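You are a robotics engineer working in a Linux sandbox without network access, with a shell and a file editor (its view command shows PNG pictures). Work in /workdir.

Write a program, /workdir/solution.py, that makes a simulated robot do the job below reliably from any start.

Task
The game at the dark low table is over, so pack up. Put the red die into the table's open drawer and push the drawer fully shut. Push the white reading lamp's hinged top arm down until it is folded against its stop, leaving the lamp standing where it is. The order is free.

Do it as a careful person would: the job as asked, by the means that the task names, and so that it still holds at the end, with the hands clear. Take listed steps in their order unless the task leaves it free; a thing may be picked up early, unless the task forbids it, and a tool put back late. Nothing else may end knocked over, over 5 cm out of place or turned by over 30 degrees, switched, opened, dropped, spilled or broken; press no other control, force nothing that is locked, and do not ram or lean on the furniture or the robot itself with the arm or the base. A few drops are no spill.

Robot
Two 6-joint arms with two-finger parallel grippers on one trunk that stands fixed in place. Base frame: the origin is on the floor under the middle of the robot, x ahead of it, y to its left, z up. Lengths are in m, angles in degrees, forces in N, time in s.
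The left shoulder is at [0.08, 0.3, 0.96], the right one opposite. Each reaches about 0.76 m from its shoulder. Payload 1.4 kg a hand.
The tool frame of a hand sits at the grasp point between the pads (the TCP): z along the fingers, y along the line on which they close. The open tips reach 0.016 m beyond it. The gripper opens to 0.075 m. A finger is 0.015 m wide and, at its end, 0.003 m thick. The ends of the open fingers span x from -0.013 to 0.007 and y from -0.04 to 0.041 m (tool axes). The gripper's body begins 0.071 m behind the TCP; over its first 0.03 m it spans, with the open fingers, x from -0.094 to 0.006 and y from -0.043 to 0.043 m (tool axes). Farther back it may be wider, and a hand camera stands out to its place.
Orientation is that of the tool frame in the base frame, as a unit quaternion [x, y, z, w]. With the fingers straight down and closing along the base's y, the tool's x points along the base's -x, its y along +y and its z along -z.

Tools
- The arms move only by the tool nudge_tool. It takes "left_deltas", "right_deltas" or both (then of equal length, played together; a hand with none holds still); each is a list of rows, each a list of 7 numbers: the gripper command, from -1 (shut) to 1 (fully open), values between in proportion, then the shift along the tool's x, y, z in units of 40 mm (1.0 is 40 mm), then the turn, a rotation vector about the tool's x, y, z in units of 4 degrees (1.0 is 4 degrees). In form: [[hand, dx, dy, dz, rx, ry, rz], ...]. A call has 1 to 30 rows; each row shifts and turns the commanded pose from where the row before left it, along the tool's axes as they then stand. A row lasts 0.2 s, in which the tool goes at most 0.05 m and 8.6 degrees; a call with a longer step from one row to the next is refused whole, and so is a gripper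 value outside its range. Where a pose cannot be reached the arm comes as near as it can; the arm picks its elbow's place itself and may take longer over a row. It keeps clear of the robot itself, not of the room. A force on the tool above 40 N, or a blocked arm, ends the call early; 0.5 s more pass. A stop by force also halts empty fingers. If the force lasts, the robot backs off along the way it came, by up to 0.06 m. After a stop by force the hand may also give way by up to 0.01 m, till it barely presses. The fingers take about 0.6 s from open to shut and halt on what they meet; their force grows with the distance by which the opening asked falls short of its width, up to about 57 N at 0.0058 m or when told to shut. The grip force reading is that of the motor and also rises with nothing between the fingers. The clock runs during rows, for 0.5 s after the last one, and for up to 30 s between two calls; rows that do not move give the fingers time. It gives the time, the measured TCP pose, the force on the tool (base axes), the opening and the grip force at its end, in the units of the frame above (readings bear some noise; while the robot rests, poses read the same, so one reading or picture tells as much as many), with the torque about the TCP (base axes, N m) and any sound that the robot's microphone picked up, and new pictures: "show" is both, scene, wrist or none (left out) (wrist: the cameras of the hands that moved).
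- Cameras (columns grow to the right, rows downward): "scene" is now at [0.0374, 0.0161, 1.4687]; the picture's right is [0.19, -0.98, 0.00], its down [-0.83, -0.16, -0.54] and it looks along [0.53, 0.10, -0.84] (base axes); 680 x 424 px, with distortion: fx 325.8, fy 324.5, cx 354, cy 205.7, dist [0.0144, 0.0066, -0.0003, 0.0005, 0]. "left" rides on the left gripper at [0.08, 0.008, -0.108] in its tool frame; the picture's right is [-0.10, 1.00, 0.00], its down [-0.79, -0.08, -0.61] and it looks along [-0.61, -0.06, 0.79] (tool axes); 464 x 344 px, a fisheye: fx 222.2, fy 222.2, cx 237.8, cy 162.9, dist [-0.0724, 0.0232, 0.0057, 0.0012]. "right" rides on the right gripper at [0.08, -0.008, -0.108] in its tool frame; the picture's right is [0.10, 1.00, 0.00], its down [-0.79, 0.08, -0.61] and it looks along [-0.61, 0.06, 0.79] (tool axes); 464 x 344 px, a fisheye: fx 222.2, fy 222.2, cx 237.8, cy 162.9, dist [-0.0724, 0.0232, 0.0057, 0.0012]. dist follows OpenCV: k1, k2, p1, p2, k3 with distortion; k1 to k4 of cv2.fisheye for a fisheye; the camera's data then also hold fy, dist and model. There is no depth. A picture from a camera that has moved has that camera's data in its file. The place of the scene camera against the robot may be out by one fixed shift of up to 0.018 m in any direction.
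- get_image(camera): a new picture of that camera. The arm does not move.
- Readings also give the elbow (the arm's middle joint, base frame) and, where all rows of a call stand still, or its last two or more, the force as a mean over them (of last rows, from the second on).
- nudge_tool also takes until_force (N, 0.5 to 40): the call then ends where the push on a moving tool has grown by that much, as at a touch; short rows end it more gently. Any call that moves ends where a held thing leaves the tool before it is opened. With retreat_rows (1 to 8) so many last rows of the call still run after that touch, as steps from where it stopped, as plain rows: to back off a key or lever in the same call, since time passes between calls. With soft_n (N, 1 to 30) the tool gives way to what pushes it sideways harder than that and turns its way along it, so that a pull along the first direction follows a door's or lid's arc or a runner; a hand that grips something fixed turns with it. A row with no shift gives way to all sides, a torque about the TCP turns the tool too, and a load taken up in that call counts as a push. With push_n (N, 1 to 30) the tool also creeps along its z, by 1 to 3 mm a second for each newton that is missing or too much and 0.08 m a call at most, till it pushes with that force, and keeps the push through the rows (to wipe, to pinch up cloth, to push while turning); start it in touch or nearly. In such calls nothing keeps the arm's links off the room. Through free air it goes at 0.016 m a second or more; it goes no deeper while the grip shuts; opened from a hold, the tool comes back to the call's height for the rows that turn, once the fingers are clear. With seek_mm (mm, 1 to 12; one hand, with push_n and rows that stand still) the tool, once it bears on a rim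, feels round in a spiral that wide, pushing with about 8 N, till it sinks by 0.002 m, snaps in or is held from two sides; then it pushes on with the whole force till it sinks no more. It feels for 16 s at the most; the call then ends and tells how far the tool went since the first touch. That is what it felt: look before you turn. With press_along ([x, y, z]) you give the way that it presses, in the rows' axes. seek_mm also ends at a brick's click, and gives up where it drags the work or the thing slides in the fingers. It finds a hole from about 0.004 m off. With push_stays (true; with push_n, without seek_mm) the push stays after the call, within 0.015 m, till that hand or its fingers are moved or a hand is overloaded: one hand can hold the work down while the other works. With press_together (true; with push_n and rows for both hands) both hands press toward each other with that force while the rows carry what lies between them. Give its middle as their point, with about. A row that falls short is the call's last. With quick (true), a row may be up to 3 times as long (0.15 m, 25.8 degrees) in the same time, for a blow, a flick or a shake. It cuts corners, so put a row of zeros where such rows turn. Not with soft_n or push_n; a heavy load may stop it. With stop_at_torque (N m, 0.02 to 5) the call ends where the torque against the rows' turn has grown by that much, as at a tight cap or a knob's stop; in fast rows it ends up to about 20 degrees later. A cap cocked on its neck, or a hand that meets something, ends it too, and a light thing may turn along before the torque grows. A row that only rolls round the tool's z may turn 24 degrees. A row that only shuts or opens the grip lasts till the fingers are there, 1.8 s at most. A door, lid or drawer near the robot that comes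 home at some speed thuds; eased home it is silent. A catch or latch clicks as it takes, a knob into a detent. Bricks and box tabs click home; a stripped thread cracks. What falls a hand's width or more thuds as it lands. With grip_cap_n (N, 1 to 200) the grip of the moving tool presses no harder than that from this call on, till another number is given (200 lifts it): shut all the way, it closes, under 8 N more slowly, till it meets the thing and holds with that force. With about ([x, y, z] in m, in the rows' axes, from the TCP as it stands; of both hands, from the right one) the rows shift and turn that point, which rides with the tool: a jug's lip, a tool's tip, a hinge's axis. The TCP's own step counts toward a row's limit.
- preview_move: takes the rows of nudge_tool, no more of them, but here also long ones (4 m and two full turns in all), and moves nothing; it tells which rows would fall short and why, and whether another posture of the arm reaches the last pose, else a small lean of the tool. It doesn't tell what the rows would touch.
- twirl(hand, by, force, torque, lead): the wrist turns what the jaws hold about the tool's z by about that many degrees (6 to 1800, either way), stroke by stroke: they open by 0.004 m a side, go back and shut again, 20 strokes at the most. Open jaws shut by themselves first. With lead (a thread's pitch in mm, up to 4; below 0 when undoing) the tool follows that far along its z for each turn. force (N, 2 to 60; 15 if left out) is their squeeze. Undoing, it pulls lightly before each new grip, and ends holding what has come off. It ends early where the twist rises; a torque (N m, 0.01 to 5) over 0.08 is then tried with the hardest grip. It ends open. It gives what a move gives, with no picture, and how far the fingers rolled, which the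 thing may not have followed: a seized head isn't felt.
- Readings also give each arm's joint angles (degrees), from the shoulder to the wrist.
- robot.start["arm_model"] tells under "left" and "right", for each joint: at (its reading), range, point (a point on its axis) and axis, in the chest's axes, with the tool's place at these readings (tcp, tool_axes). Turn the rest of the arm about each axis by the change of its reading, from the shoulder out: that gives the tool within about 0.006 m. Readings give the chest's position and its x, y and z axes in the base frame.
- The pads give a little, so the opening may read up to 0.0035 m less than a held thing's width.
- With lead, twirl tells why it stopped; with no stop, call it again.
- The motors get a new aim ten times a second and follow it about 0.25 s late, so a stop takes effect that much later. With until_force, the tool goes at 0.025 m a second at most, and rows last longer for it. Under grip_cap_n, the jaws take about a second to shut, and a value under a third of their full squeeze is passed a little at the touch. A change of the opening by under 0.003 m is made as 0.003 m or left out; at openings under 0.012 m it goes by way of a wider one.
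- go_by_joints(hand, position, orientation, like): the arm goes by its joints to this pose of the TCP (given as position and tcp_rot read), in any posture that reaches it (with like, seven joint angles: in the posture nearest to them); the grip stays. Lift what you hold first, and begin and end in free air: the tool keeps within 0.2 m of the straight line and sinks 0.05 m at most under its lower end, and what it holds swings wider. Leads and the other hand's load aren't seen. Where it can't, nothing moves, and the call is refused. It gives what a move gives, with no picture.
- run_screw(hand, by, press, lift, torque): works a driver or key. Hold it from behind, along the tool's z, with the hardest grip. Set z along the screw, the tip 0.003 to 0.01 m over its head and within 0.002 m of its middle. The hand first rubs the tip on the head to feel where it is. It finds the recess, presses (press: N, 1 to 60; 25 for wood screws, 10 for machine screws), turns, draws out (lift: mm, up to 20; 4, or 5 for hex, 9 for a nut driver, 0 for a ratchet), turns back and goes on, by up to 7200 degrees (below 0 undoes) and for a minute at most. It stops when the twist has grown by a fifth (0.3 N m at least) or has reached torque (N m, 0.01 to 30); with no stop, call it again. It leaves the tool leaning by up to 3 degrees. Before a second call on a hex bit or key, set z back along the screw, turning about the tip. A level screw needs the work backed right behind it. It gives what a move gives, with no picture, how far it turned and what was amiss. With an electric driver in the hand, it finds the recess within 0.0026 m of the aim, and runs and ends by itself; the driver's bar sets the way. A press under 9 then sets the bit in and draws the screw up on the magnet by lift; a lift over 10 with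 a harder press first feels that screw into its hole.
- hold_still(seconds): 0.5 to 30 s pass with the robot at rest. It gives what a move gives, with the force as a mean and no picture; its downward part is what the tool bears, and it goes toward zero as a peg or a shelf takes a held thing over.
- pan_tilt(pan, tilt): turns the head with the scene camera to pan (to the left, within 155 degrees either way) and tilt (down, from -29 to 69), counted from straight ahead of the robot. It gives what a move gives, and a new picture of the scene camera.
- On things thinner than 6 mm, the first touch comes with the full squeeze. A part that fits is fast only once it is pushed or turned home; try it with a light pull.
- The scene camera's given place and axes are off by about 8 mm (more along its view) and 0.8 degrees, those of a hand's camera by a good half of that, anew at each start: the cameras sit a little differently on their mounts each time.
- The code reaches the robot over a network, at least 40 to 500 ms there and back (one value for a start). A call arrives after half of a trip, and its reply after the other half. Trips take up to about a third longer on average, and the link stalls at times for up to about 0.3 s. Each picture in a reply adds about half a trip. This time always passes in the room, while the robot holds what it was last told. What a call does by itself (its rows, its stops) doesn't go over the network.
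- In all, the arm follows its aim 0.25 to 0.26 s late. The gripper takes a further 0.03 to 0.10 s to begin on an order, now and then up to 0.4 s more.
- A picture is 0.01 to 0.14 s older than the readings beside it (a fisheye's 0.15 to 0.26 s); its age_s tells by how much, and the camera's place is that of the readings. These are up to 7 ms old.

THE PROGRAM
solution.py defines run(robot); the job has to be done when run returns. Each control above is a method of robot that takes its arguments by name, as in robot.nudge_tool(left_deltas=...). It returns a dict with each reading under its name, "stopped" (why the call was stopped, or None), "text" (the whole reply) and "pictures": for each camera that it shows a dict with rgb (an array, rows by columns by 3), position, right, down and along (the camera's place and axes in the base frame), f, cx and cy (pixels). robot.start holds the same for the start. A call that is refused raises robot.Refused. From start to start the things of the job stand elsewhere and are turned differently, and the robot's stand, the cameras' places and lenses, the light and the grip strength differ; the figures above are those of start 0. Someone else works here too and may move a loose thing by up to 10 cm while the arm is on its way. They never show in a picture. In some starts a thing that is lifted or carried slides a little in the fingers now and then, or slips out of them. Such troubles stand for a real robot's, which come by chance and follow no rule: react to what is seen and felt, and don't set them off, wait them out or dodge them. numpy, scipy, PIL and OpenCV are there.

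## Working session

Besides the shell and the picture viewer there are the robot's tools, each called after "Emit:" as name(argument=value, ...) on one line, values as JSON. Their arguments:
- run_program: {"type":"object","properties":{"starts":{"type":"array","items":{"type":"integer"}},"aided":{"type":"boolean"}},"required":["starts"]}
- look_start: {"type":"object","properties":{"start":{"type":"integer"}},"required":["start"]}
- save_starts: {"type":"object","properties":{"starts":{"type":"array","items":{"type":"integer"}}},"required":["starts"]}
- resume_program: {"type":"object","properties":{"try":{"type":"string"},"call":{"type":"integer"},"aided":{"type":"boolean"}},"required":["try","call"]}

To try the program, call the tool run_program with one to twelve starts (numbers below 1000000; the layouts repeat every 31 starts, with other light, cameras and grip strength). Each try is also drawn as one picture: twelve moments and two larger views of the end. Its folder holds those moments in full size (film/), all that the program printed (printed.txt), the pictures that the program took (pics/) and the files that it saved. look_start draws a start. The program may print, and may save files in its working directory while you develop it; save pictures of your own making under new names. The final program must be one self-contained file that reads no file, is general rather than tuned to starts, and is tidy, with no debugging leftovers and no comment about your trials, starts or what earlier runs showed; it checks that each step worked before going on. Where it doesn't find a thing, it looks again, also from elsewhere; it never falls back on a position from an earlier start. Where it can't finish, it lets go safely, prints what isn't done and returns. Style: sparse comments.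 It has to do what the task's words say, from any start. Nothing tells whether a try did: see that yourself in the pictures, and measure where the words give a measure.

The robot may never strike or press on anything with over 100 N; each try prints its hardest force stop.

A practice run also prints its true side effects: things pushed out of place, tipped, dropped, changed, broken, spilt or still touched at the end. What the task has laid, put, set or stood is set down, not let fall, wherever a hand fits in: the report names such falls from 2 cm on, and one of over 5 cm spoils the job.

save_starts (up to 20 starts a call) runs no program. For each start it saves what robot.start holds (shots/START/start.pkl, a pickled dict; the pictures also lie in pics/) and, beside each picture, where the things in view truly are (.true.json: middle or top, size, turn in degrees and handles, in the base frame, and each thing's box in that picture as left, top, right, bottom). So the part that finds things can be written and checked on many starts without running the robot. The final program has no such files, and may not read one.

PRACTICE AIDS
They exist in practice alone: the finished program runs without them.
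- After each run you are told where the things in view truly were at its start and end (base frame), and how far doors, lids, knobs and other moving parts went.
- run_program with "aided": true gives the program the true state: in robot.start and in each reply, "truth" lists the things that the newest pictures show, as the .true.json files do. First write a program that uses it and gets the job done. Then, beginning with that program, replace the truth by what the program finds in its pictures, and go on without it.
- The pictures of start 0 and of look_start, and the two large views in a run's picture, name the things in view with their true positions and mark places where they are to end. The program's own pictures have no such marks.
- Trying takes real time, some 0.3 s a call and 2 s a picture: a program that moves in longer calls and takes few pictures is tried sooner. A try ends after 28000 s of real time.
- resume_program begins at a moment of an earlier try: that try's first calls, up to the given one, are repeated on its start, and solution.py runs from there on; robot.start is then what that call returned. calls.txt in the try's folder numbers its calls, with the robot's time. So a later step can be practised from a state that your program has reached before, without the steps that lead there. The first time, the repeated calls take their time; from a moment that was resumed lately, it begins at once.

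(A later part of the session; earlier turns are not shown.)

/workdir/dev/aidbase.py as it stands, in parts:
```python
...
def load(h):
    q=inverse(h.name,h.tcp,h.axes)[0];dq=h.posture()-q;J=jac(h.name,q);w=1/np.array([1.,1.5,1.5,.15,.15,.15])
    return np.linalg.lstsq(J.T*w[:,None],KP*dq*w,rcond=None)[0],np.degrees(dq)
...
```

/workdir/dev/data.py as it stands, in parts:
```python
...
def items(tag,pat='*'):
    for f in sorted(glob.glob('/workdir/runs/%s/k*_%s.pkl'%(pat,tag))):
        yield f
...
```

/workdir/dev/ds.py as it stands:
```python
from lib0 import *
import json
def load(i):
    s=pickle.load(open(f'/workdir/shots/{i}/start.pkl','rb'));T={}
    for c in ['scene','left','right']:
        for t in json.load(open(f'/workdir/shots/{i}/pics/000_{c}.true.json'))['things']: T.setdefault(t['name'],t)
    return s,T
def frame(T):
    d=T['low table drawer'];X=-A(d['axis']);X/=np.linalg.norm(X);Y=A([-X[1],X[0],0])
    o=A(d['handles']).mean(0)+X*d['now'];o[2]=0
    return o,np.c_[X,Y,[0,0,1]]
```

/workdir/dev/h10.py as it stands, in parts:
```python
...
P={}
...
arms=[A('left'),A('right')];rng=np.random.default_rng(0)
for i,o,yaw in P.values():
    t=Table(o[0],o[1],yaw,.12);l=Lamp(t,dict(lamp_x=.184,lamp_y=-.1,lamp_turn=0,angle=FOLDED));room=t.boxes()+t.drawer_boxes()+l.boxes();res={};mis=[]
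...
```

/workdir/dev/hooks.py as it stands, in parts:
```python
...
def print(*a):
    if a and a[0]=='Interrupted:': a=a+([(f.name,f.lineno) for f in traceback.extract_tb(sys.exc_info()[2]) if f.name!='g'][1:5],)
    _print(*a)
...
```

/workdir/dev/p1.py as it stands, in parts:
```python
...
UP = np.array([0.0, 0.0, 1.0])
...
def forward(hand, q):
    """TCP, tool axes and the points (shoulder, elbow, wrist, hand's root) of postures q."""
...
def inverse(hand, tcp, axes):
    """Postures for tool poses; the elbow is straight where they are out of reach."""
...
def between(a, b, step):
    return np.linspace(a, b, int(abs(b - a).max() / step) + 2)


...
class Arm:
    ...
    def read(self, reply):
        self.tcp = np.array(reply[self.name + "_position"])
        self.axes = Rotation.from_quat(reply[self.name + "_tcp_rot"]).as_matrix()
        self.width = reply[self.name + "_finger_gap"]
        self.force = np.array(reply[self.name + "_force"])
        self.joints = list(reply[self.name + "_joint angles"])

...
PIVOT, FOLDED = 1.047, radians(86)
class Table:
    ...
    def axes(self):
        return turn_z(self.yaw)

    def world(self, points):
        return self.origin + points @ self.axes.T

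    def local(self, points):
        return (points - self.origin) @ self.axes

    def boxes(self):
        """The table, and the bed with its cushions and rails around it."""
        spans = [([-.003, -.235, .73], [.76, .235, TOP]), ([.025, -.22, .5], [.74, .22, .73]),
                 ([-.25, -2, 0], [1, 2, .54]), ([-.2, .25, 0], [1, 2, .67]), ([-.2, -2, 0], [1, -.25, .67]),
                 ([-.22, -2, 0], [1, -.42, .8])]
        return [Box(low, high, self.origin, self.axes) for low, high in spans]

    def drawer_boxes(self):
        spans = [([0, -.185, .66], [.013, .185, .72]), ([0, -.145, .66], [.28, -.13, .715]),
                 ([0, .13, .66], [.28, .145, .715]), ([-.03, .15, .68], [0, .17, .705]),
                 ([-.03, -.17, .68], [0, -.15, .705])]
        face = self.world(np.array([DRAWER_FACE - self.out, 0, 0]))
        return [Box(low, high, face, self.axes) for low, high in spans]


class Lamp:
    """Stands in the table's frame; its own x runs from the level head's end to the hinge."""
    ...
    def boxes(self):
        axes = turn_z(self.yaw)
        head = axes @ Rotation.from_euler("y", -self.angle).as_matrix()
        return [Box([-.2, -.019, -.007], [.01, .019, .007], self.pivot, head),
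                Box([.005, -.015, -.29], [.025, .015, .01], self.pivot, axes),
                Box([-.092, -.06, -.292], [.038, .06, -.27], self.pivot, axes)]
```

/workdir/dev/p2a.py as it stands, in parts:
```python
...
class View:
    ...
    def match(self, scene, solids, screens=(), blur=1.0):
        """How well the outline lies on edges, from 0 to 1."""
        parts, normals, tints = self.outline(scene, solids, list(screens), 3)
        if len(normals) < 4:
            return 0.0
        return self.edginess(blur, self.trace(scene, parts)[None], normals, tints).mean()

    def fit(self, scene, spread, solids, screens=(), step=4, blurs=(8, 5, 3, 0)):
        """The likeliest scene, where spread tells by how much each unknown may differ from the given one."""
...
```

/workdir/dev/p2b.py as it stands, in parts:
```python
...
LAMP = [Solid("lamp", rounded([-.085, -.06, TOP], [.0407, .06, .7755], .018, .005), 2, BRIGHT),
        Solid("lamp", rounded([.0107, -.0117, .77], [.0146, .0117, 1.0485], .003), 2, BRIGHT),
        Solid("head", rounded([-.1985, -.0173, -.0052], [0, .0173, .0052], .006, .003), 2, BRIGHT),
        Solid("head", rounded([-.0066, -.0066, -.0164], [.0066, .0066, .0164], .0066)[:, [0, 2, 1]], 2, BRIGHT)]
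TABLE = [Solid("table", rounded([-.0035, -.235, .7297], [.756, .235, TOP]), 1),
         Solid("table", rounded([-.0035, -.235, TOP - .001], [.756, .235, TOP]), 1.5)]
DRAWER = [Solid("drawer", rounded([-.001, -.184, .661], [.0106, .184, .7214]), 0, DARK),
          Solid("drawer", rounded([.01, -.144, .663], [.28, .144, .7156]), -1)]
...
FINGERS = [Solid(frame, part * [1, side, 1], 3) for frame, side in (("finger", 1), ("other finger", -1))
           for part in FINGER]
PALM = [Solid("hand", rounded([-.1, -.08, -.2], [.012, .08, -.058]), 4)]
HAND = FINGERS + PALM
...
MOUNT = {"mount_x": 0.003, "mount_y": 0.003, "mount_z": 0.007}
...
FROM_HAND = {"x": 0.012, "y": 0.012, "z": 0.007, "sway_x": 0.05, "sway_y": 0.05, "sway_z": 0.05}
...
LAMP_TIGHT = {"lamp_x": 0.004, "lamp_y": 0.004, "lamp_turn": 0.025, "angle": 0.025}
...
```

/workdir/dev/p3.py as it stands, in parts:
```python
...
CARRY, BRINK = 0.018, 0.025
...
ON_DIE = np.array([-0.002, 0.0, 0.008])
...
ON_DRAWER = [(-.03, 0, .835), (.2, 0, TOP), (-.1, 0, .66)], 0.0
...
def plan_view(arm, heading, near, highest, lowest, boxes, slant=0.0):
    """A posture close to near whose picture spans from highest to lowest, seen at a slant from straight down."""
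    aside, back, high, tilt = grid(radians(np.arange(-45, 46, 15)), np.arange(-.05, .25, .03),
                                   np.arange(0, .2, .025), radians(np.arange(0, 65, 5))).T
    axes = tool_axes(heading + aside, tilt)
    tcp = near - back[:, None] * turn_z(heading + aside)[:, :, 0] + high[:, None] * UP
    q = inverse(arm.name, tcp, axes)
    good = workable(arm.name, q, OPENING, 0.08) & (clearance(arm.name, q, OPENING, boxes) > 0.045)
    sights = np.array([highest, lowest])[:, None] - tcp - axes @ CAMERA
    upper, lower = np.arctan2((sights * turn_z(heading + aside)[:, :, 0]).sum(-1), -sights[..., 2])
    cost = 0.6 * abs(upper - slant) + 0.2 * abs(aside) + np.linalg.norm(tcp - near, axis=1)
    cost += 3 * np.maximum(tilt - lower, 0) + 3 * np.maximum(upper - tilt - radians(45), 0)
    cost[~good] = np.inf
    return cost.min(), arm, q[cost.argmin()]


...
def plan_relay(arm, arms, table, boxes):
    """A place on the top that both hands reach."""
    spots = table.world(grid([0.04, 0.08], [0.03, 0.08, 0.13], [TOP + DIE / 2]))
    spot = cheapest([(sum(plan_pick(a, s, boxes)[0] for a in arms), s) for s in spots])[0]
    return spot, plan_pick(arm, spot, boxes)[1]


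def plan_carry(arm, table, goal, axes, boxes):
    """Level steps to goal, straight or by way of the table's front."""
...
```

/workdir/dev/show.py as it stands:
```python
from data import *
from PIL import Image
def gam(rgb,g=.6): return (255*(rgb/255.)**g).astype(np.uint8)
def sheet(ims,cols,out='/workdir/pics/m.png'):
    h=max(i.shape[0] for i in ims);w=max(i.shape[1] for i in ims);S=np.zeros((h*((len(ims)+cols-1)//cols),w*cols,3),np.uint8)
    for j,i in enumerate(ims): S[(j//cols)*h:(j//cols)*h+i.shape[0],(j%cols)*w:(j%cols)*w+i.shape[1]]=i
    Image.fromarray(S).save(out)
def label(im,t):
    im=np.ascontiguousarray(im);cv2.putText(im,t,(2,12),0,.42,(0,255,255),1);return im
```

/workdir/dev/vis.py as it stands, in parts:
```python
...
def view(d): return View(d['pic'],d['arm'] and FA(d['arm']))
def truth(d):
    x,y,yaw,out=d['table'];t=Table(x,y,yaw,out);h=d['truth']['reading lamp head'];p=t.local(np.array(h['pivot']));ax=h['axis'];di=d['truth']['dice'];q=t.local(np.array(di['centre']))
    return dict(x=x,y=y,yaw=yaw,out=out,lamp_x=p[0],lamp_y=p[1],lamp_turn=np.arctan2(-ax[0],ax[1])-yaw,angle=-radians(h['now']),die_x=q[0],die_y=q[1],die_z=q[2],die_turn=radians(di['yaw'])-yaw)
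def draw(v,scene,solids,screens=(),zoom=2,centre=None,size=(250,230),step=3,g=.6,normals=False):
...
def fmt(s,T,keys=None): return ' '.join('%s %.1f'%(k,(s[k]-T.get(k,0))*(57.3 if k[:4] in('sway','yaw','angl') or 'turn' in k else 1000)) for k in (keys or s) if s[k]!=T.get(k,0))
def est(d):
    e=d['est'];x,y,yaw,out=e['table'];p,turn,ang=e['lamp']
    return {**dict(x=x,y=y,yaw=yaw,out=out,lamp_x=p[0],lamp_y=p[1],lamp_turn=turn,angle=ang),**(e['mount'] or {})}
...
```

Emit:
run_program(starts=[22,0,7,6,27,1], aided=true)

```text
start 22: the program ran to its end; ended at 291 s after 222 calls; force stops 0; side effects: none; picture: runs/028_start22/film.png
truly, at the start (base frame, m): dice middle [0.619, -0.047, 0.763], turned -79.0 degrees; low table drawer middle [0.6, -0.18, 0.683], slid to 0.12 (shut 0.0, open 0.22); reading lamp head middle [0.722, -0.2, 1.047], turned to -0.0 degrees (shut -86.0, open 0.0); coaster middle [0.546, -0.15, 0.676], turned -45.0 degrees; reading lamp key middle [0.716, -0.16, 0.776], slid to -0.0 (shut 0.0, open 0.001); cushion middle [0.543, 0.417, 0.564]; reading lamp middle [0.764, -0.158, 0.905], turned -45.0 degrees
truly, at the end (base frame, m): low table drawer middle [0.685, -0.095, 0.683], slid to 0.0 (shut 0.0, open 0.22); reading lamp head middle [0.775, -0.146, 0.962], turned to -86.0 degrees (shut -86.0, open 0.0)
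truly, parts that move: low table drawer slides from 0 (shut) to 220 (open) mm: 120 at the start, -0 to 120 on the way, 0 at the end; reading lamp head turns from -86 (shut) to 0 (open) degrees: -0 at the start, -86 to -0 on the way, -86 at the end; reading lamp key slides from 0 (shut) to 1 (open) mm: -0 at the start, -0 to -0 on the way, -0 at the end
table [593, -204] out 120 ('err', [4, -11, 0], 'yaw 0.4', 120) home False
see ang 1.2 turn 1.8 at [184, -103, 0] | true 0.0 0.0 [183, -100] griperr [6, -20, -4]
sight ang 2.6 turn 2.2 at [184, -103, -6] | true 0.0 0.0 [183, -100] griperr [2, -8, -15]
sight ang 0.8 turn 0.3 at [184, -103, -1] | true 0.0 0.0 [183, -100] griperr [4, -2, -3]
 pushed to 60.6 hinge 1.97 lag 84
see ang 60.2 turn 2.3 at [182, -102, 0] | true 59.2 1.2 [183, -100] griperr [6, -1, -2]
sight ang 61.8 turn 1.3 at [182, -102, -5] | true 59.2 1.2 [183, -100] griperr [9, -1, -9]
 stop: lag before 69 asked 85 step 16 dq [3.0, -7.0, -5.0, 7.0, 0.0, 1.0] rot 10 F [ 2.8 -0.7  0.5]
Interrupted: stopped in row 2 (right hand): the arm was blocked; the commanded pose is now the measured one [('fold_lamp', 997), ('turn_head', 1021), ('move', 226), ('_follow', 1206)]
see ang 84.5 turn -2.7 at [179, -102, 0] | true 83.4 -4.5 [181, -98] griperr [4, -3, 0]
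sight ang 84.1 turn -4.2 at [179, -102, -6] | true 83.4 -4.5 [181, -98] griperr [5, -2, -6]
 stop: lag before 79 asked 86 step 11 dq [2.0, -11.0, -12.0, 10.0, -1.0, 1.0] rot 10 F [ 1.5 -0.5  2.1]
Interrupted: stopped in row 2 (right hand): the arm was blocked; the commanded pose is now the measured one [('fold_lamp', 997), ('turn_head', 1021), ('move', 226), ('_follow', 1206)]
see ang 87.8 turn -3.0 at [178, -105, 0] | true 85.8 -2.8 [181, -100] griperr [8, -3, 0]
sight ang 86.2 turn -2.6 at [178, -105, -6] | true 85.8 -2.8 [181, -100] griperr [5, -2, -6]
 pushed to 90.8 hinge 1.17 lag 87
see ang 88.0 turn -3.5 at [178, -105, 0] | true 86.0 -3.2 [180, -99] griperr [10, -2, 0]
die [135, 80, 763] ('err', [6, 2, 0]) 
table [579, -193] out 120 ('err', [2, 6, 0], 'yaw 0.4', 120) home False
die [134, 72, 759] ('err', [2, -2, -4]) ('tcp', [2, 7, 74])
die [135, 70, 758] ('err', [3, -4, -5]) ('tcp', [-3, 0, 71])
die [137, 70, 759] ('err', [5, -4, -4]) ('tcp', [-2, 2, 25])
die [135, 72, 755] ('err', [3, -2, -8]) ('tcp', [6, -3, 9])
die [135, 72, 755] ('err', [3, -2, -8]) ('tcp', [0, 0, 10])
 grip right 15
die [-14, -40, 681] ('err', [4, 4, 0]) 
table [579, -193] out 120 ('err', [2, 6, 0], 'yaw 0.4', 120) home False
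table [579, -193] out 0 ('err', [2, 6, 0], 'yaw 0.4', 0) home True
see ang 87.8 turn -3.3 at [178, -104, 0] | true 86.0 -3.2 [180, -99] griperr [7, 2, 0]
Done.

start 0: the program ran to its end; ended at 464 s after 335 calls; force stops 0; side effects: none; picture: runs/028_start0/film.png
truly, at the start (base frame, m): dice middle [0.554, 0.221, 0.763], turned 92.0 degrees; inside of the low table drawer top [0.624, -0.016, 0.673], turned -45.0 degrees; low table drawer middle [0.6, -0.039, 0.683], slid to 0.12 (shut 0.0, open 0.22); reading lamp head middle [0.722, -0.059, 1.047], turned to -0.0 degrees (shut -86.0, open 0.0); coaster middle [0.546, -0.008, 0.676], turned -45.0 degrees; cushion middle [0.543, 0.559, 0.564]; reading lamp key middle [0.716, -0.019, 0.776], slid to -0.0 (shut 0.0, open 0.001)
truly, at the end (base frame, m): dice middle [0.684, -0.014, 0.681], turned 43.0 degrees; low table drawer middle [0.685, 0.046, 0.683], slid to 0.0 (shut 0.0, open 0.22); reading lamp head middle [0.779, 0.003, 0.962], turned to -86.0 degrees (shut -86.0, open 0.0)
truly, parts that move: low table drawer slides from 0 (shut) to 220 (open) mm: 120 at the start, -0 to 120 on the way, 0 at the end; reading lamp head turns from -86 (shut) to 0 (open) degrees: -0 at the start, -86 to -0 on the way, -86 at the end; reading lamp key slides from 0 (shut) to 1 (open) mm: -0 at the start, -0 to -0 on the way, -0 at the end
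 griperr [5, -1, 0]
sight ang 83.6 turn -3.1 at [183, -103, 4] | true 83.9 -3.7 [184, -99] griperr [-3, 2, 4]
 stop: lag before 78 asked 87 step 12 dq [1.0, -12.0, -14.0, 13.0, -0.0, 1.0] rot 11 F [-1.4  0.   0.9]
Interrupted: stopped in row 2 (right hand): the arm was blocked; the commanded pose is now the measured one [('fold_lamp', 997), ('turn_head', 1021), ('move', 226), ('_follow', 1206)]
see ang 87.5 turn -5.1 at [185, -102, 0] | true 85.8 -5.3 [187, -98] griperr [2, 1, 0]
sight ang 84.1 turn -5.2 at [185, -102, 4] | true 85.8 -5.3 [187, -98] griperr [-7, 3, 4]
 stop: lag before 82 asked 87 step 5 dq [1.0, -4.0, 1.0, 7.0, -0.0, 1.0] rot 12 F [ 0.9  0.7 -0.6]
Interrupted: stopped in row 1 (right hand): the arm was blocked; the commanded pose is now the measured one [('fold_lamp', 997), ('turn_head', 1021), ('move', 226), ('_follow', 1206)]
see ang 87.6 turn -6.5 at [187, -101, 0] | true 86.0 -6.9 [188, -98] griperr [3, 3, 0]
die [180, 216, 763] ('err', [3, 6, 0]) 
table [583, -64] out 122 ('err', [-4, -5, 0], 'yaw -0.2', 120) home False
die [182, 217, 762] ('err', [2, -5, -1]) ('tcp', [0, -1, 71])
die [183, 217, 761] ('err', [3, -6, -2]) ('tcp', [2, -4, 84])
die [183, 217, 761] ('err', [3, -5, -2]) ('tcp', [-1, 2, 26])
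die [181, 218, 762] ('err', [1, -4, -1]) ('tcp', [2, -1, 3])
 grip left 15
Interrupted: no arm reaches it [('put_die', 1051), ('carry', 1090), ('plan_carry', 914), ('cheapest', 30)]
die [185, 216, 763] ('err', [3, -6, 0]) 
table [583, -63] out 122 ('err', [-3, -4, 0], 'yaw -0.2', 120) home False
die [183, 216, 762] ('err', [2, -5, -1]) ('tcp', [-1, 3, 57])
die [185, 218, 762] ('err', [4, -4, -1]) ('tcp', [-2, -3, 73])
die [184, 217, 762] ('err', [3, -4, -1]) ('tcp', [-2, 6, 17])
die [182, 217, 762] ('err', [0, -5, -1]) ('tcp', [5, -1, 4])
die [182, 218, 762] ('err', [1, -4, -1]) ('tcp', [-2, 0, 2])
 grip left 15
die [45, 124, 763] ('err', [1, -7, 0]) 
table [583, -54] out 122 ('err', [3, 2, 0], 'yaw -0.2', 120) home False
die [46, 127, 763] ('err', [8, 3, 0]) ('tcp', [1, -3, 72])
die [45, 126, 765] ('err', [7, 1, 2]) ('tcp', [0, 2, 65])
die [45, 127, 766] ('err', [7, 2, 3]) ('tcp', [-2, -1, 25])
die [44, 127, 767] ('err', [6, 3, 4]) ('tcp', [2, 0, 8])
 grip right 15
die [-16, -44, 681] ('err', [5, -1, 0]) 
table [583, -54] out 122 ('err', [3, 2, 0], 'yaw -0.2', 120) home False
table [583, -54] out 2 ('err', [4, 2, 0], 'yaw -0.2', 0) home True
see ang 87.6 turn -6.8 at [187, -101, 0] | true 86.0 -6.9 [188, -98] griperr [6, -2, 0]
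Done.

start 7: the program ran to its end; ended at 343 s after 206 calls; force stops 0; side effects: none; picture: runs/028_start7/film.png
truly, at the start (base frame, m): dice middle [0.532, 0.301, 0.763], turned 162.0 degrees; inside of the low table drawer top [0.553, 0.126, 0.673], turned -45.0 degrees; low table drawer middle [0.53, 0.103, 0.683], slid to 0.12 (shut 0.0, open 0.22); reading lamp head middle [0.651, 0.083, 1.047], turned to -0.0 degrees (shut -86.0, open 0.0); coaster middle [0.475, 0.133, 0.676], turned -45.0 degrees; reading lamp key middle [0.645, 0.122, 0.776], slid to -0.0 (shut 0.0, open 0.001); reading lamp middle [0.693, 0.125, 0.905], turned -45.0 degrees; low table middle [0.778, 0.351, 0.632], turned -45.0 degrees
truly, at the end (base frame, m): low table drawer middle [0.615, 0.187, 0.683], slid to 0.0 (shut 0.0, open 0.22); reading lamp head middle [0.706, 0.138, 0.962], turned to -86.0 degrees (shut -86.0, open 0.0)
truly, parts that move: low table drawer slides from 0 (shut) to 220 (open) mm: 120 at the start, -0 to 120 on the way, 0 at the end; reading lamp head turns from -86 (shut) to 0 (open) degrees: -0 at the start, -86 to -0 on the way, -86 at the end; reading lamp key slides from 0 (shut) to 1 (open) mm: -0 at the start, -0 to -0 on the way, -0 at the end
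table [514, 67] out 122 ('err', [-10, -14, 0], 'yaw -0.7', 120) home False
see ang -0.0 turn -0.1 at [183, -102, 0] | true 0.0 0.0 [184, -100] griperr [-12, -16, 0]
sight ang -0.3 turn -0.1 at [183, -102, 6] | true 0.0 0.0 [184, -100] griperr [0, 2, 7]
sight ang -0.8 turn 0.0 at [183, -102, 10] | true 0.0 0.0 [184, -100] griperr [2, 3, 12]
 pushed to 63.6 hinge 1.29 lag 104
see ang 61.6 turn 0.2 at [182, -102, 0] | true 60.3 -0.4 [183, -100] griperr [4, 1, -2]
sight ang 63.2 turn -0.5 at [182, -102, 12] | true 60.3 -0.4 [183, -100] griperr [6, 4, 8]
 pushed to 90.2 hinge 1.01 lag 108
see ang 86.6 turn -0.4 at [180, -103, 0] | true 84.7 -0.4 [183, -100] griperr [3, 3, 0]
sight ang 86.0 turn -0.0 at [180, -103, 14] | true 84.7 -0.4 [183, -100] griperr [-4, 5, 14]
 pushed to 92.4 hinge 0.68 lag 116
see ang 87.6 turn -1.0 at [180, -103, 0] | true 86.0 -0.8 [182, -100] griperr [-3, 5, 0]
die [170, 140, 763] ('err', [-1, 9, 0]) 
table [493, 87] out 122 ('err', [-10, 15, 0], 'yaw -0.7', 120) home False
die [176, 127, 762] ('err', [-1, 1, -1]) ('tcp', [-7, 14, 69])
die [175, 126, 761] ('err', [-3, 0, -2]) ('tcp', [3, 1, 74])
die [175, 125, 762] ('err', [-2, -1, -1]) ('tcp', [-2, 0, 28])
die [176, 126, 762] ('err', [-1, 0, -1]) ('tcp', [-1, -1, 2])
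 grip left 15
die [-28, -32, 681] ('err', [-11, 12, 0]) 
table [493, 87] out 122 ('err', [-10, 15, 0], 'yaw -0.7', 120) home False
table [493, 87] out 0 ('err', [-10, 15, 0], 'yaw -0.7', 0) home True
see ang 87.6 turn -1.0 at [180, -103, 0] | true 86.0 -0.8 [182, -100] griperr [-8, 10, 0]
sight ang 86.4 turn -0.6 at [180, -103, 15] | true 86.0 -0.8 [182, -100] griperr [-3, 4, 14]
Interrupted: the fingers missed the lamp's head [('fold_lamp', 995)]
see ang 87.6 turn -0.9 at [180, -103, 0] | true 86.0 -0.8 [182, -100] griperr [0, 4, 0]
Done.

start 6: the program ran to its end; ended at 266 s after 198 calls; force stops 0; side effects: none; picture: runs/028_start6/film.png
truly, at the start (base frame, m): dice middle [0.7, -0.16, 0.763], turned -48.0 degrees; inside of the low table drawer top [0.621, -0.199, 0.673], turned -135.0 degrees; low table drawer middle [0.598, -0.176, 0.683], slid to 0.12 (shut 0.0, open 0.22); reading lamp head middle [0.578, -0.298, 1.047], turned to -0.0 degrees (shut -86.0, open 0.0); reading lamp middle [0.62, -0.34, 0.905], turned -135.0 degrees; coaster middle [0.628, -0.122, 0.676], turned -135.0 degrees
truly, at the end (base frame, m): low table drawer middle [0.682, -0.261, 0.683], slid to 0.0 (shut 0.0, open 0.22); reading lamp head middle [0.634, -0.356, 0.962], turned to -85.6 degrees (shut -86.0, open 0.0)
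truly, parts that move: low table drawer slides from 0 (shut) to 220 (open) mm: 120 at the start, -0 to 120 on the way, 0 at the end; reading lamp head turns from -86 (shut) to 0 (open) degrees: -0 at the start, -86 to -0 on the way, -85.6 at the end; reading lamp key slides from 0 (shut) to 1 (open) mm: -0 at the start, -0 to -0 on the way, -0 at the end
table [583, -166] out 120 ('err', [9, -3, 0], 'yaw 0.1', 120) home False
see ang -0.0 turn -0.4 at [185, -98, 0] | true 0.0 0.0 [184, -100] griperr [10, 1, 0]
sight ang 0.4 turn -0.3 at [185, -98, 1] | true 0.0 0.0 [184, -100] griperr [-3, -1, 0]
sight ang -0.2 turn -0.2 at [185, -98, -3] | true 0.0 0.0 [184, -100] griperr [0, 1, -2]
 pushed to 61.2 hinge 0.88 lag 28
see ang 61.3 turn 1.9 at [188, -98, 0] | true 61.6 2.0 [186, -101] griperr [-1, 1, 1]
sight ang 63.3 turn 2.2 at [188, -98, 0] | true 61.6 2.0 [186, -101] griperr [2, 0, -3]
 pushed to 90.4 hinge 0.83 lag 79
see ang 85.5 turn 1.9 at [187, -99, 0] | true 86.0 2.4 [187, -101] griperr [-5, -1, 0]
sight ang 85.9 turn 2.1 at [187, -99, -2] | true 86.0 2.4 [187, -101] griperr [3, 0, -2]
 pushed to 91.6 hinge 1.25 lag 82
see ang 85.2 turn 1.6 at [187, -99, 0] | true 85.6 2.0 [186, -101] griperr [3, 0, 0]
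die [90, 88, 763] ('err', [5, 2, 0]) 
table [579, -159] out 120 ('err', [1, -1, 0], 'yaw 0.1', 120) home False
die [87, 86, 763] ('err', [1, 1, 0]) ('tcp', [3, 2, 71])
die [88, 86, 764] ('err', [1, 1, 1]) ('tcp', [-1, -2, 66])
die [89, 85, 763] ('err', [2, 1, 0]) ('tcp', [-1, 1, 28])
die [90, 87, 761] ('err', [4, 2, -2]) ('tcp', [0, 1, 8])
 grip right 15
die [-22, -32, 681] ('err', [4, 4, 0]) 
table [579, -159] out 120 ('err', [1, -1, 0], 'yaw 0.1', 120) home False
table [579, -159] out 0 ('err', [1, -1, 0], 'yaw 0.1', 0) home True
see ang 85.1 turn 1.6 at [187, -99, 0] | true 85.6 2.0 [186, -101] griperr [1, 1, 0]
Done.

start 27: the program ran to its end; ended at 274 s after 184 calls; force stops 0; side effects: none; picture: runs/028_start27/film.png
truly, at the start (base frame, m): dice middle [0.634, -0.332, 0.763], turned 124.0 degrees; inside of the low table drawer top [0.55, -0.27, 0.673], turned -135.0 degrees; low table drawer middle [0.527, -0.247, 0.683], slid to 0.12 (shut 0.0, open 0.22); reading lamp head middle [0.507, -0.368, 1.047], turned to -0.0 degrees (shut -86.0, open 0.0); reading lamp middle [0.549, -0.41, 0.905], turned -135.0 degrees; reading lamp key middle [0.547, -0.362, 0.776], slid to -0.0 (shut 0.0, open 0.001)
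truly, at the end (base frame, m): low table drawer middle [0.612, -0.332, 0.683], slid to 0.0 (shut 0.0, open 0.22); reading lamp head middle [0.563, -0.423, 0.962], turned to -85.8 degrees (shut -86.0, open 0.0); reading lamp middle [0.549, -0.409, 0.905], turned -136.0 degrees; reading lamp key middle [0.548, -0.36, 0.776], slid to -0.0 (shut 0.0, open 0.001)
truly, parts that move: low table drawer slides from 0 (shut) to 220 (open) mm: 120 at the start, -0 to 120 on the way, 0 at the end; reading lamp head turns from -86 (shut) to 0 (open) degrees: -0 at the start, -86 to -0 on the way, -85.8 at the end; reading lamp key slides from 0 (shut) to 1 (open) mm: -0 at the start, -0 to -0 on the way, -0 at the end
table [513, -227] out 120 ('err', [3, 4, 0], 'yaw 0.1', 120) home False
see ang -0.1 turn -0.3 at [185, -100, 0] | true 0.0 0.0 [184, -100] griperr [4, 6, 0]
sight ang -0.3 turn -0.3 at [185, -100, -1] | true 0.0 0.0 [184, -100] griperr [-3, 1, 0]
sight ang -0.3 turn -0.0 at [185, -100, -2] | true 0.0 0.0 [184, -100] griperr [0, 1, -2]
 pushed to 60.8 hinge 1.30 lag 35
see ang 60.1 turn 0.5 at [184, -99, 0] | true 60.7 0.0 [184, -100] griperr [-3, 1, 1]
sight ang 62.5 turn 0.1 at [184, -99, 0] | true 60.7 0.0 [184, -100] griperr [0, 2, -3]
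 pushed to 90.9 hinge 1.04 lag 83
see ang 85.6 turn -1.4 at [183, -99, 0] | true 86.0 -1.2 [183, -100] griperr [-6, 2, 0]
sight ang 85.9 turn -1.4 at [183, -99, -1] | true 86.0 -1.2 [183, -100] griperr [-2, 3, -1]
 pushed to 90.6 hinge 1.04 lag 88
see ang 85.5 turn -1.7 at [183, -99, 0] | true 85.8 -1.2 [183, -100] griperr [-2, 3, 0]
die [165, 16, 763] ('err', [1, 3, 0]) 
table [507, -231] out 120 ('err', [1, -3, 0], 'yaw 0.1', 120) home False
die [162, 17, 763] ('err', [0, -1, 0]) ('tcp', [2, -3, 67])
die [161, 18, 763] ('err', [-1, 0, 0]) ('tcp', [0, 0, 70])
die [162, 19, 763] ('err', [0, 0, 0]) ('tcp', [0, -1, 29])
die [162, 19, 763] ('err', [0, 1, 0]) ('tcp', [0, 0, 3])
 grip right 15
die [-6, -36, 681] ('err', [2, -1, 0]) 
table [507, -231] out 120 ('err', [1, -3, 0], 'yaw 0.1', 120) home False
table [507, -231] out 4 ('err', [1, -3, 0], 'yaw 0.1', 0) home True
see ang 85.5 turn -1.8 at [183, -99, 0] | true 85.8 -1.2 [183, -100] griperr [0, -2, 0]
Done.

start 1: the program ran to its end; ended at 322 s after 224 calls; force stops 0; side effects: none; picture: runs/028_start1/film.png
truly, at the start (base frame, m): dice middle [0.45, 0.182, 0.763], turned 111.0 degrees; inside of the low table drawer top [0.553, 0.055, 0.673], turned -45.0 degrees; low table drawer middle [0.53, 0.032, 0.683], slid to 0.12 (shut 0.0, open 0.22); reading lamp head middle [0.651, 0.012, 1.047], turned to -0.0 degrees (shut -86.0, open 0.0); coaster middle [0.475, 0.062, 0.676], turned -45.0 degrees; reading lamp key middle [0.645, 0.052, 0.776], slid to -0.0 (shut 0.0, open 0.001); reading lamp middle [0.693, 0.054, 0.905], turned -45.0 degrees; low table middle [0.778, 0.28, 0.632], turned -45.0 degrees
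truly, at the end (base frame, m): dice middle [0.608, 0.052, 0.681], turned -141.0 degrees; low table drawer middle [0.615, 0.117, 0.683], slid to 0.0 (shut 0.0, open 0.22); reading lamp head middle [0.71, 0.068, 0.962], turned to -86.0 degrees (shut -86.0, open 0.0)
truly, parts that move: low table drawer slides from 0 (shut) to 220 (open) mm: 120 at the start, -0 to 120 on the way, 0 at the end; reading lamp head turns from -86 (shut) to 0 (open) degrees: -0 at the start, -86 to -0 on the way, -86 at the end; reading lamp key slides from 0 (shut) to 1 (open) mm: -0 at the start, -0 to -0 on the way, -0 at the end
table [509, -4] out 122 ('err', [-14, -10, 0], 'yaw 0.0', 120) home False
see ang -0.0 turn 0.1 at [183, -102, 0] | true 0.0 0.0 [184, -100] griperr [-14, -12, 0]
sight ang -0.4 turn -0.1 at [183, -102, -3] | true 0.0 0.0 [184, -100] griperr [-1, 1, -2]
sight ang -0.3 turn -0.1 at [183, -102, -3] | true 0.0 0.0 [184, -100] griperr [1, 3, -2]
 pushed to 59.4 hinge 1.83 lag 79
see ang 59.7 turn 2.2 at [182, -100, 0] | true 58.7 1.6 [184, -99] griperr [3, 2, -2]
sight ang 60.7 turn 1.6 at [182, -100, 0] | true 58.7 1.6 [184, -99] griperr [5, 2, -3]
 pushed to 90.2 hinge 1.71 lag 87
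see ang 87.6 turn 4.1 at [182, -104, 0] | true 85.8 4.5 [184, -100] griperr [6, 1, 0]
sight ang 86.2 turn 4.0 at [182, -104, 0] | true 85.8 4.5 [184, -100] griperr [7, 6, -1]
 pushed to 89.7 hinge 1.71 lag 85
see ang 88.0 turn 5.4 at [184, -105, 0] | true 86.0 6.1 [186, -101] griperr [11, 6, 0]
die [80, 160, 763] ('err', [10, 7, 0]) 
table [513, 9] out 122 ('err', [-1, -4, 0], 'yaw 0.0', 120) home False
die [76, 163, 761] ('err', [-2, -3, -2]) ('tcp', [5, -5, 74])
die [79, 161, 761] ('err', [2, -5, -2]) ('tcp', [-4, 2, 70])
Interrupted: the die is not where it was [('put_die', 1048), ('pick', 1067), ('sight_die', 740)]
die [60, 64, 763] ('err', [0, -4, 0]) 
table [509, 12] out 122 ('err', [-2, 1, 0], 'yaw 0.0', 120) home False
die [59, 61, 763] ('err', [-2, -2, 0]) ('tcp', [0, 3, 67])
die [55, 63, 761] ('err', [-5, 0, -2]) ('tcp', [3, -4, 74])
die [56, 63, 761] ('err', [-4, -1, -2]) ('tcp', [0, 0, 32])
die [58, 64, 761] ('err', [-3, 0, -2]) ('tcp', [-1, 2, 3])
 grip left 15
die [-24, -44, 681] ('err', [-3, -2, 0]) 
table [509, 12] out 122 ('err', [-2, 1, 0], 'yaw 0.0', 120) home False
table [509, 12] out 0 ('err', [-2, 1, 0], 'yaw 0.0', 0) home True
see ang 88.0 turn 5.5 at [184, -105, 0] | true 86.0 6.1 [186, -101] griperr [2, -2, 0]
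Done.
```

```bash
cd /workdir/dev; cat > h13.py <<'E'
from vis import *
import sys
ims=[]
for f in sorted(glob.glob('/workdir/runs/%s/k*.pkl'%sys.argv[1])):
    tag=f.split('_')[-1][:-4]
    if tag not in sys.argv[2].split(','): continue
    try: d=get(f)
    except KeyError: d=pickle.load(open(f,'rb'));d['pic']=list(d['pics'].values())[0];d['name']=f[-18:]
    v=view(d)
    if tag=='seemount':
        r=v.fit({},MOUNT,FINGERS,PALM,3,(5,3,0));S=FINGERS;sc=PALM;print(d['arm'][0],fmt(r,{}))
    else:
        T=truth(d);s=est(d);S=LAMP+TABLE+DRAWER;sc=HAND
        r=v.fit(s,{**FROM_HAND,**LAMP_TIGHT} if tag=='sightlamp' else FROM_HAND,S,HAND)
        print(d['name'],d['arm'][0],fmt(r,T),'%.2f'%v.match(r,TABLE+DRAWER,LAMP+HAND))
    ims.append(label(draw(v,r,S,sc,zoom=1.2,centre=np.array([232,172]),size=(420,344),step=5),d['name']))
sheet(ims,3)
E
python3 h13.py 028_start7 seemount,sightlamp,sighttable,checkdrawer
```

```text
left mount_x -0.8 mount_y -3.6 mount_z 2.8
right mount_x 1.3 mount_y 0.5 mount_z -4.5
028_start7/k005_sightlamp right x 2.4 y 5.6 yaw -0.7 out 1.9 lamp_x -4.4 lamp_y -0.3 lamp_turn -0.1 angle -0.3 mount_x 1.3 mount_y 0.5 mount_z -4.5 z 6.2 sway_x 0.3 sway_y -3.3 sway_z 1.3 0.66
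028_start7/k006_sightlamp right x 0.1 y 5.4 yaw -0.7 out 1.9 lamp_x -0.9 lamp_y -0.2 lamp_turn 0.0 angle -0.8 mount_x 1.3 mount_y 0.5 mount_z -4.5 z 9.7 sway_x 0.5 sway_y -3.4 sway_z 1.0 0.73
028_start7/k008_sightlamp right x -3.7 y 6.4 yaw -0.7 out 1.9 lamp_x -2.8 lamp_y -2.1 lamp_turn -0.1 angle 2.9 mount_x 1.3 mount_y 0.5 mount_z -4.5 z 11.9 sway_x 0.5 sway_y -3.4 sway_z 0.7 0.75
028_start7/k010_sightlamp right x -7.7 y 2.1 yaw -0.7 out 1.9 lamp_x -2.8 lamp_y 0.6 lamp_turn 0.4 angle 1.3 mount_x 1.3 mount_y 0.5 mount_z -4.5 z 14.4 sway_x 0.7 sway_y -3.3 sway_z 0.0 0.85
028_start7/k014_sighttable left x -17.5 y 3.3 yaw -0.7 out 1.9 lamp_x -1.6 lamp_y -2.8 lamp_turn -0.2 angle 1.6 mount_x -0.8 mount_y -3.6 mount_z 2.8 z 4.7 sway_x 2.0 sway_y -2.0 sway_z -0.4 0.56
028_start7/k021_checkdrawer left x -16.8 y 17.3 yaw -0.7 lamp_x -1.4 lamp_y -2.8 lamp_turn -0.2 angle 1.6 mount_x -0.8 mount_y -3.6 mount_z 2.8 z -5.5 sway_x 8.7 sway_y -6.5 sway_z 0.9 0.54
028_start7/k024_sightlamp right x -7.1 y 3.1 yaw -0.7 lamp_x -0.6 lamp_y -0.7 lamp_turn 0.2 angle 0.4 mount_x 1.3 mount_y 0.5 mount_z -4.5 z 14.5 sway_x 0.7 sway_y -3.2 sway_z 0.1 0.85
```

View /workdir/pics/m.png

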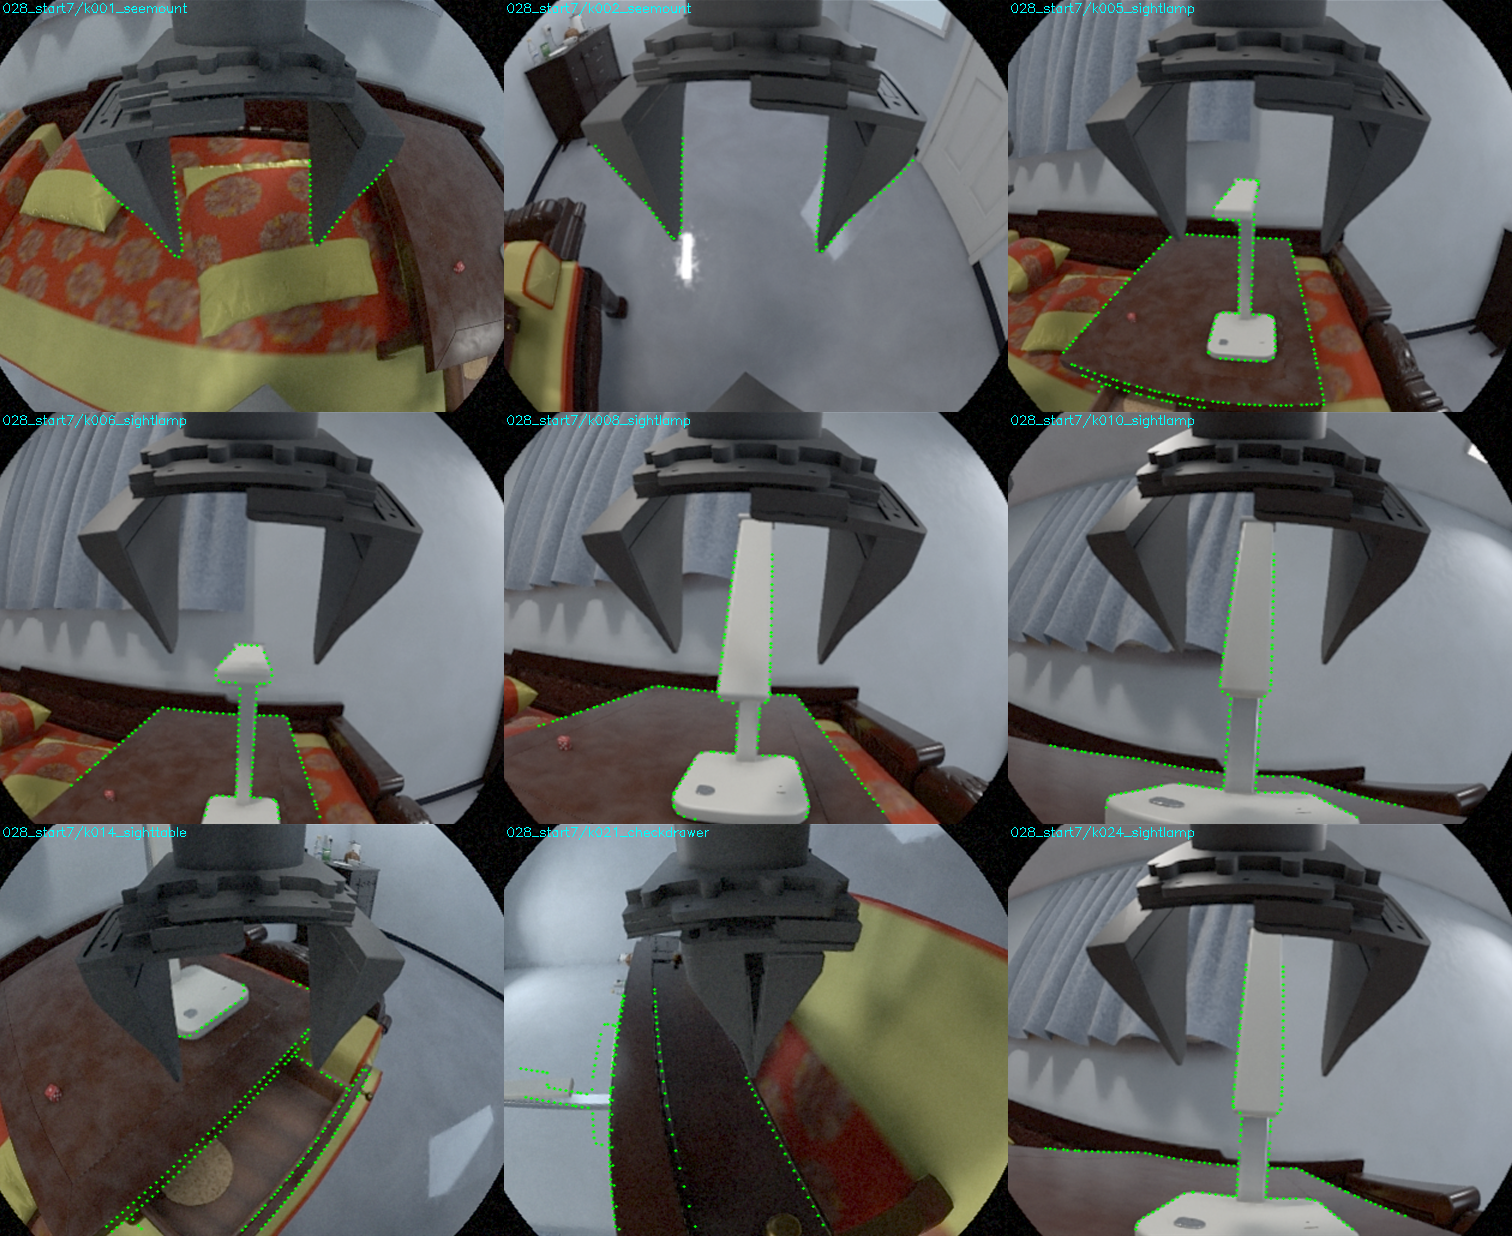

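```bash
cd /workdir/dev; cat > h14.py <<'E'
exec(open('h10.py').read().split("for i,o,yaw in P.values():")[0].replace("print([","([")) 
src=open('p3.py').read()
for w in (.2,.5,1):
  exec(src.replace('0.2 * abs(aside) + np.linalg','%f * abs(aside) + np.linalg'%w));out=[]
  for i,o,yaw in P.values():
    t=Table(o[0],o[1],yaw,.12);l=Lamp(t,dict(lamp_x=.184,lamp_y=-.1,lamp_turn=0,angle=FOLDED));room=t.boxes()+t.drawer_boxes()+l.boxes()
    for a in arms:
        c,_,q=plan_view(a,yaw,*t.world(np.array(ON_DRAWER[0])),room);tcp,ax,_=forward(a.name,q);ax=t.axes.T@ax[0]
        out.append('%d%s %s a%.0f t%.0f'%(i,a.name[0],(t.local(tcp[0])*100).round().astype(int).tolist(),np.degrees(np.arctan2(-ax[0,1],ax[1,1])),np.degrees(np.arccos(-ax[2,2]))) if np.isfinite(c) else 'inf')
  print(w,' | '.join(out))
E
python3 h14.py
```

```text
0.2 0l [-10, 7, 88] a-45 t25 | 0r [-10, 0, 94] a-0 t15 | 1l [-6, 2, 88] a-30 t15 | 1r [-10, 0, 96] a-0 t15 | 6l [-13, 0, 88] a0 t25 | 6r [-10, 0, 89] a0 t20 | 7l [-4, 1, 89] a-45 t10 | 7r [-10, 0, 94] a-0 t15 | 8l [-10, 2, 89] a-15 t20 | 8r [-4, 0, 93] a-0 t5 | 10l [-10, 0, 96] a0 t15 | 10r [-6, -2, 88] a30 t15 | 15l [-10, 0, 94] a-0 t15 | 15r [-4, 0, 94] a-0 t5 | 18l [-6, 3, 86] a-45 t20 | 18r [-7, 0, 94] a-0 t10 | 21l [-10, 0, 96] a0 t10 | 21r [-4, 0, 93] a0 t5 | 22l [-14, 11, 83] a-45 t60 | 22r [-10, 0, 96] a-0 t15 | 26l [-9, 4, 89] a-30 t20 | 26r [-4, 0, 96] a0 t0 | 27l [-13, 0, 88] a-0 t25 | 27r [-4, 0, 94] a0 t5
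0.5 0l [-14, 7, 86] a-30 t35 | 0r [-10, 0, 94] a-0 t15 | 1l [-10, 2, 88] a-15 t20 | 1r [-10, 0, 96] a-0 t15 | 6l [-13, 0, 88] a0 t25 | 6r [-10, 0, 89] a0 t20 | 7l [-10, 0, 89] a0 t20 | 7r [-10, 0, 94] a-0 t15 | 8l [-13, 0, 89] a-0 t25 | 8r [-4, 0, 93] a-0 t5 | 10l [-10, 0, 96] a0 t15 | 10r [-10, -2, 89] a15 t20 | 15l [-10, 0, 94] a-0 t15 | 15r [-4, 0, 94] a-0 t5 | 18l [-9, 3, 86] a-30 t25 | 18r [-7, 0, 94] a-0 t10 | 21l [-10, 0, 96] a0 t10 | 21r [-4, 0, 93] a0 t5 | 22l [-14, 11, 83] a-45 t60 | 22r [-10, 0, 96] a-0 t15 | 26l [-13, 3, 89] a-15 t20 | 26r [-4, 0, 96] a0 t0 | 27l [-13, 0, 88] a-0 t25 | 27r [-4, 0, 94] a0 t5
1 0l [-14, 7, 86] a-30 t35 | 0r [-10, 0, 94] a-0 t15 | 1l [-10, 2, 88] a-15 t20 | 1r [-10, 0, 96] a-0 t15 | 6l [-13, 0, 88] a0 t25 | 6r [-10, 0, 89] a0 t20 | 7l [-10, 0, 89] a0 t20 | 7r [-10, 0, 94] a-0 t15 | 8l [-13, 0, 89] a-0 t25 | 8r [-4, 0, 93] a-0 t5 | 10l [-10, 0, 96] a0 t15 | 10r [-10, -2, 89] a15 t20 | 15l [-10, 0, 94] a-0 t15 | 15r [-4, 0, 94] a-0 t5 | 18l [-9, 3, 86] a-30 t25 | 18r [-7, 0, 94] a-0 t10 | 21l [-10, 0, 96] a0 t10 | 21r [-4, 0, 93] a0 t5 | 22l [-14, 11, 83] a-45 t60 | 22r [-10, 0, 96] a-0 t15 | 26l [-13, 3, 89] a-15 t20 | 26r [-4, 0, 96] a0 t0 | 27l [-13, 0, 88] a-0 t25 | 27r [-4, 0, 94] a0 t5
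```

```bash
cd /workdir/dev; head -12 ../runs/028_start0/printed.txt | cut -c1-150; ls ../runs/028_start0/*sightdie.pkl | head -5; cat > h15.py <<'E'
from vis import *
exec(open('p3.py').read())
f=list(items('sightdie','028_start0'))[3];d=get(f);s=est(d);t=Table(s['x'],s['y'],s['yaw'],s['out']);l=Lamp(t,s)
class A:
    def __init__(s,n): s.name=n
arms=[A('left'),A('right')];arm=arms[0];arm.tcp=d['arm'][1]+CARRY*UP;arm.axes=d['arm'][2]
spot,axes=plan_relay(arm,arms,t,l.boxes());x,y,z=t.local(spot);edge=t.world(np.array([max(x,BRINK),y,.765+CARRY]))-axes@ON_DIE
print(t.local(spot),np.degrees(inverse('left',arm.tcp,arm.axes)).round(),np.degrees(inverse('left',edge,axes)).round())
q=inverse('left',between(arm.tcp,edge,.05),arm.axes);print(np.degrees(q).round())
try: print(np.degrees(inverse('left',*plan_carry(arm,t,edge,axes,l.boxes()))).round())
except Trouble: print('fail')
E
python3 h15.py
```

```text
table [597, -50] out 122 ('err', [16, -5, 0], 'yaw -0.2', 120) home False
see ang 0.2 turn 0.5 at [183, -103, 0] | true 0.0 0.0 [184, -99] griperr [15, -10, -1]
sight ang -0.9 turn -0.0 at [183, -103, -1] | true 0.0 0.0 [184, -99] griperr [-1, 0, 2]
sight ang -0.8 turn -0.1 at [183, -103, 1] | true 0.0 0.0 [184, -99] griperr [2, 1, 4]
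 pushed to 61.4 hinge 1.66 lag 78
see ang 61.5 turn 0.4 at [182, -101, 0] | true 60.4 -0.8 [184, -99] griperr [4, 0, -2]
sight ang 62.8 turn -0.1 at [182, -101, 4] | true 60.4 -0.8 [184, -99] griperr [7, 0, 0]
 stop: lag before 79 asked 88 step 14 dq [2.0, -13.0, -16.0, 13.0, 0.0, 3.0] rot 11 F [ 0.5 -0.4 -0.1]
Interrupted: stopped in row 2 (right hand): the arm was blocked; the commanded pose is now the measured one [('fold_lamp', 997), ('turn_head', 1021), 
 stop: lag before 20 asked 20 step 0 dq [0.0, -1.0, 0.0, 1.0, 0.0, -0.0] rot 3 F [-1.5 -1.2  1. ]
Interrupted: out of the arm's reach [('withdraw', 955), ('grip', 258), ('_follow', 1206), ('follow', 221)]
see ang 85.4 turn -2.6 at [183, -103, 0] | true 83.9 -3.7 [184, -99] griperr [5, -1, 0]
../runs/028_start0/k017_sightdie.pkl
../runs/028_start0/k018_sightdie.pkl
../runs/028_start0/k019_sightdie.pkl
../runs/028_start0/k020_sightdie.pkl
../runs/028_start0/k024_sightdie.pkl
[0.04  0.13  0.763] [[ -9.  24.  31.  75.   1. -10.]] [[-28.  25.  33.  70.   0.  -0.]]
[[ -9.  24.  31.  75.   1. -10.]
 [-13.  24.  32.  74.   2. -14.]
 [-18.  24.  31.  75.   3. -19.]
 [-23.  22.  27.  77.   3. -23.]
 [-27.  17.  18.  82.   4. -27.]]
[[-14.  26.  35.  72.   1.  -7.]
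 [-18.  27.  37.  70.   1.  -5.]
 [-23.  27.  36.  69.   0.  -2.]
 [-28.  25.  33.  70.   0.  -0.]]
```

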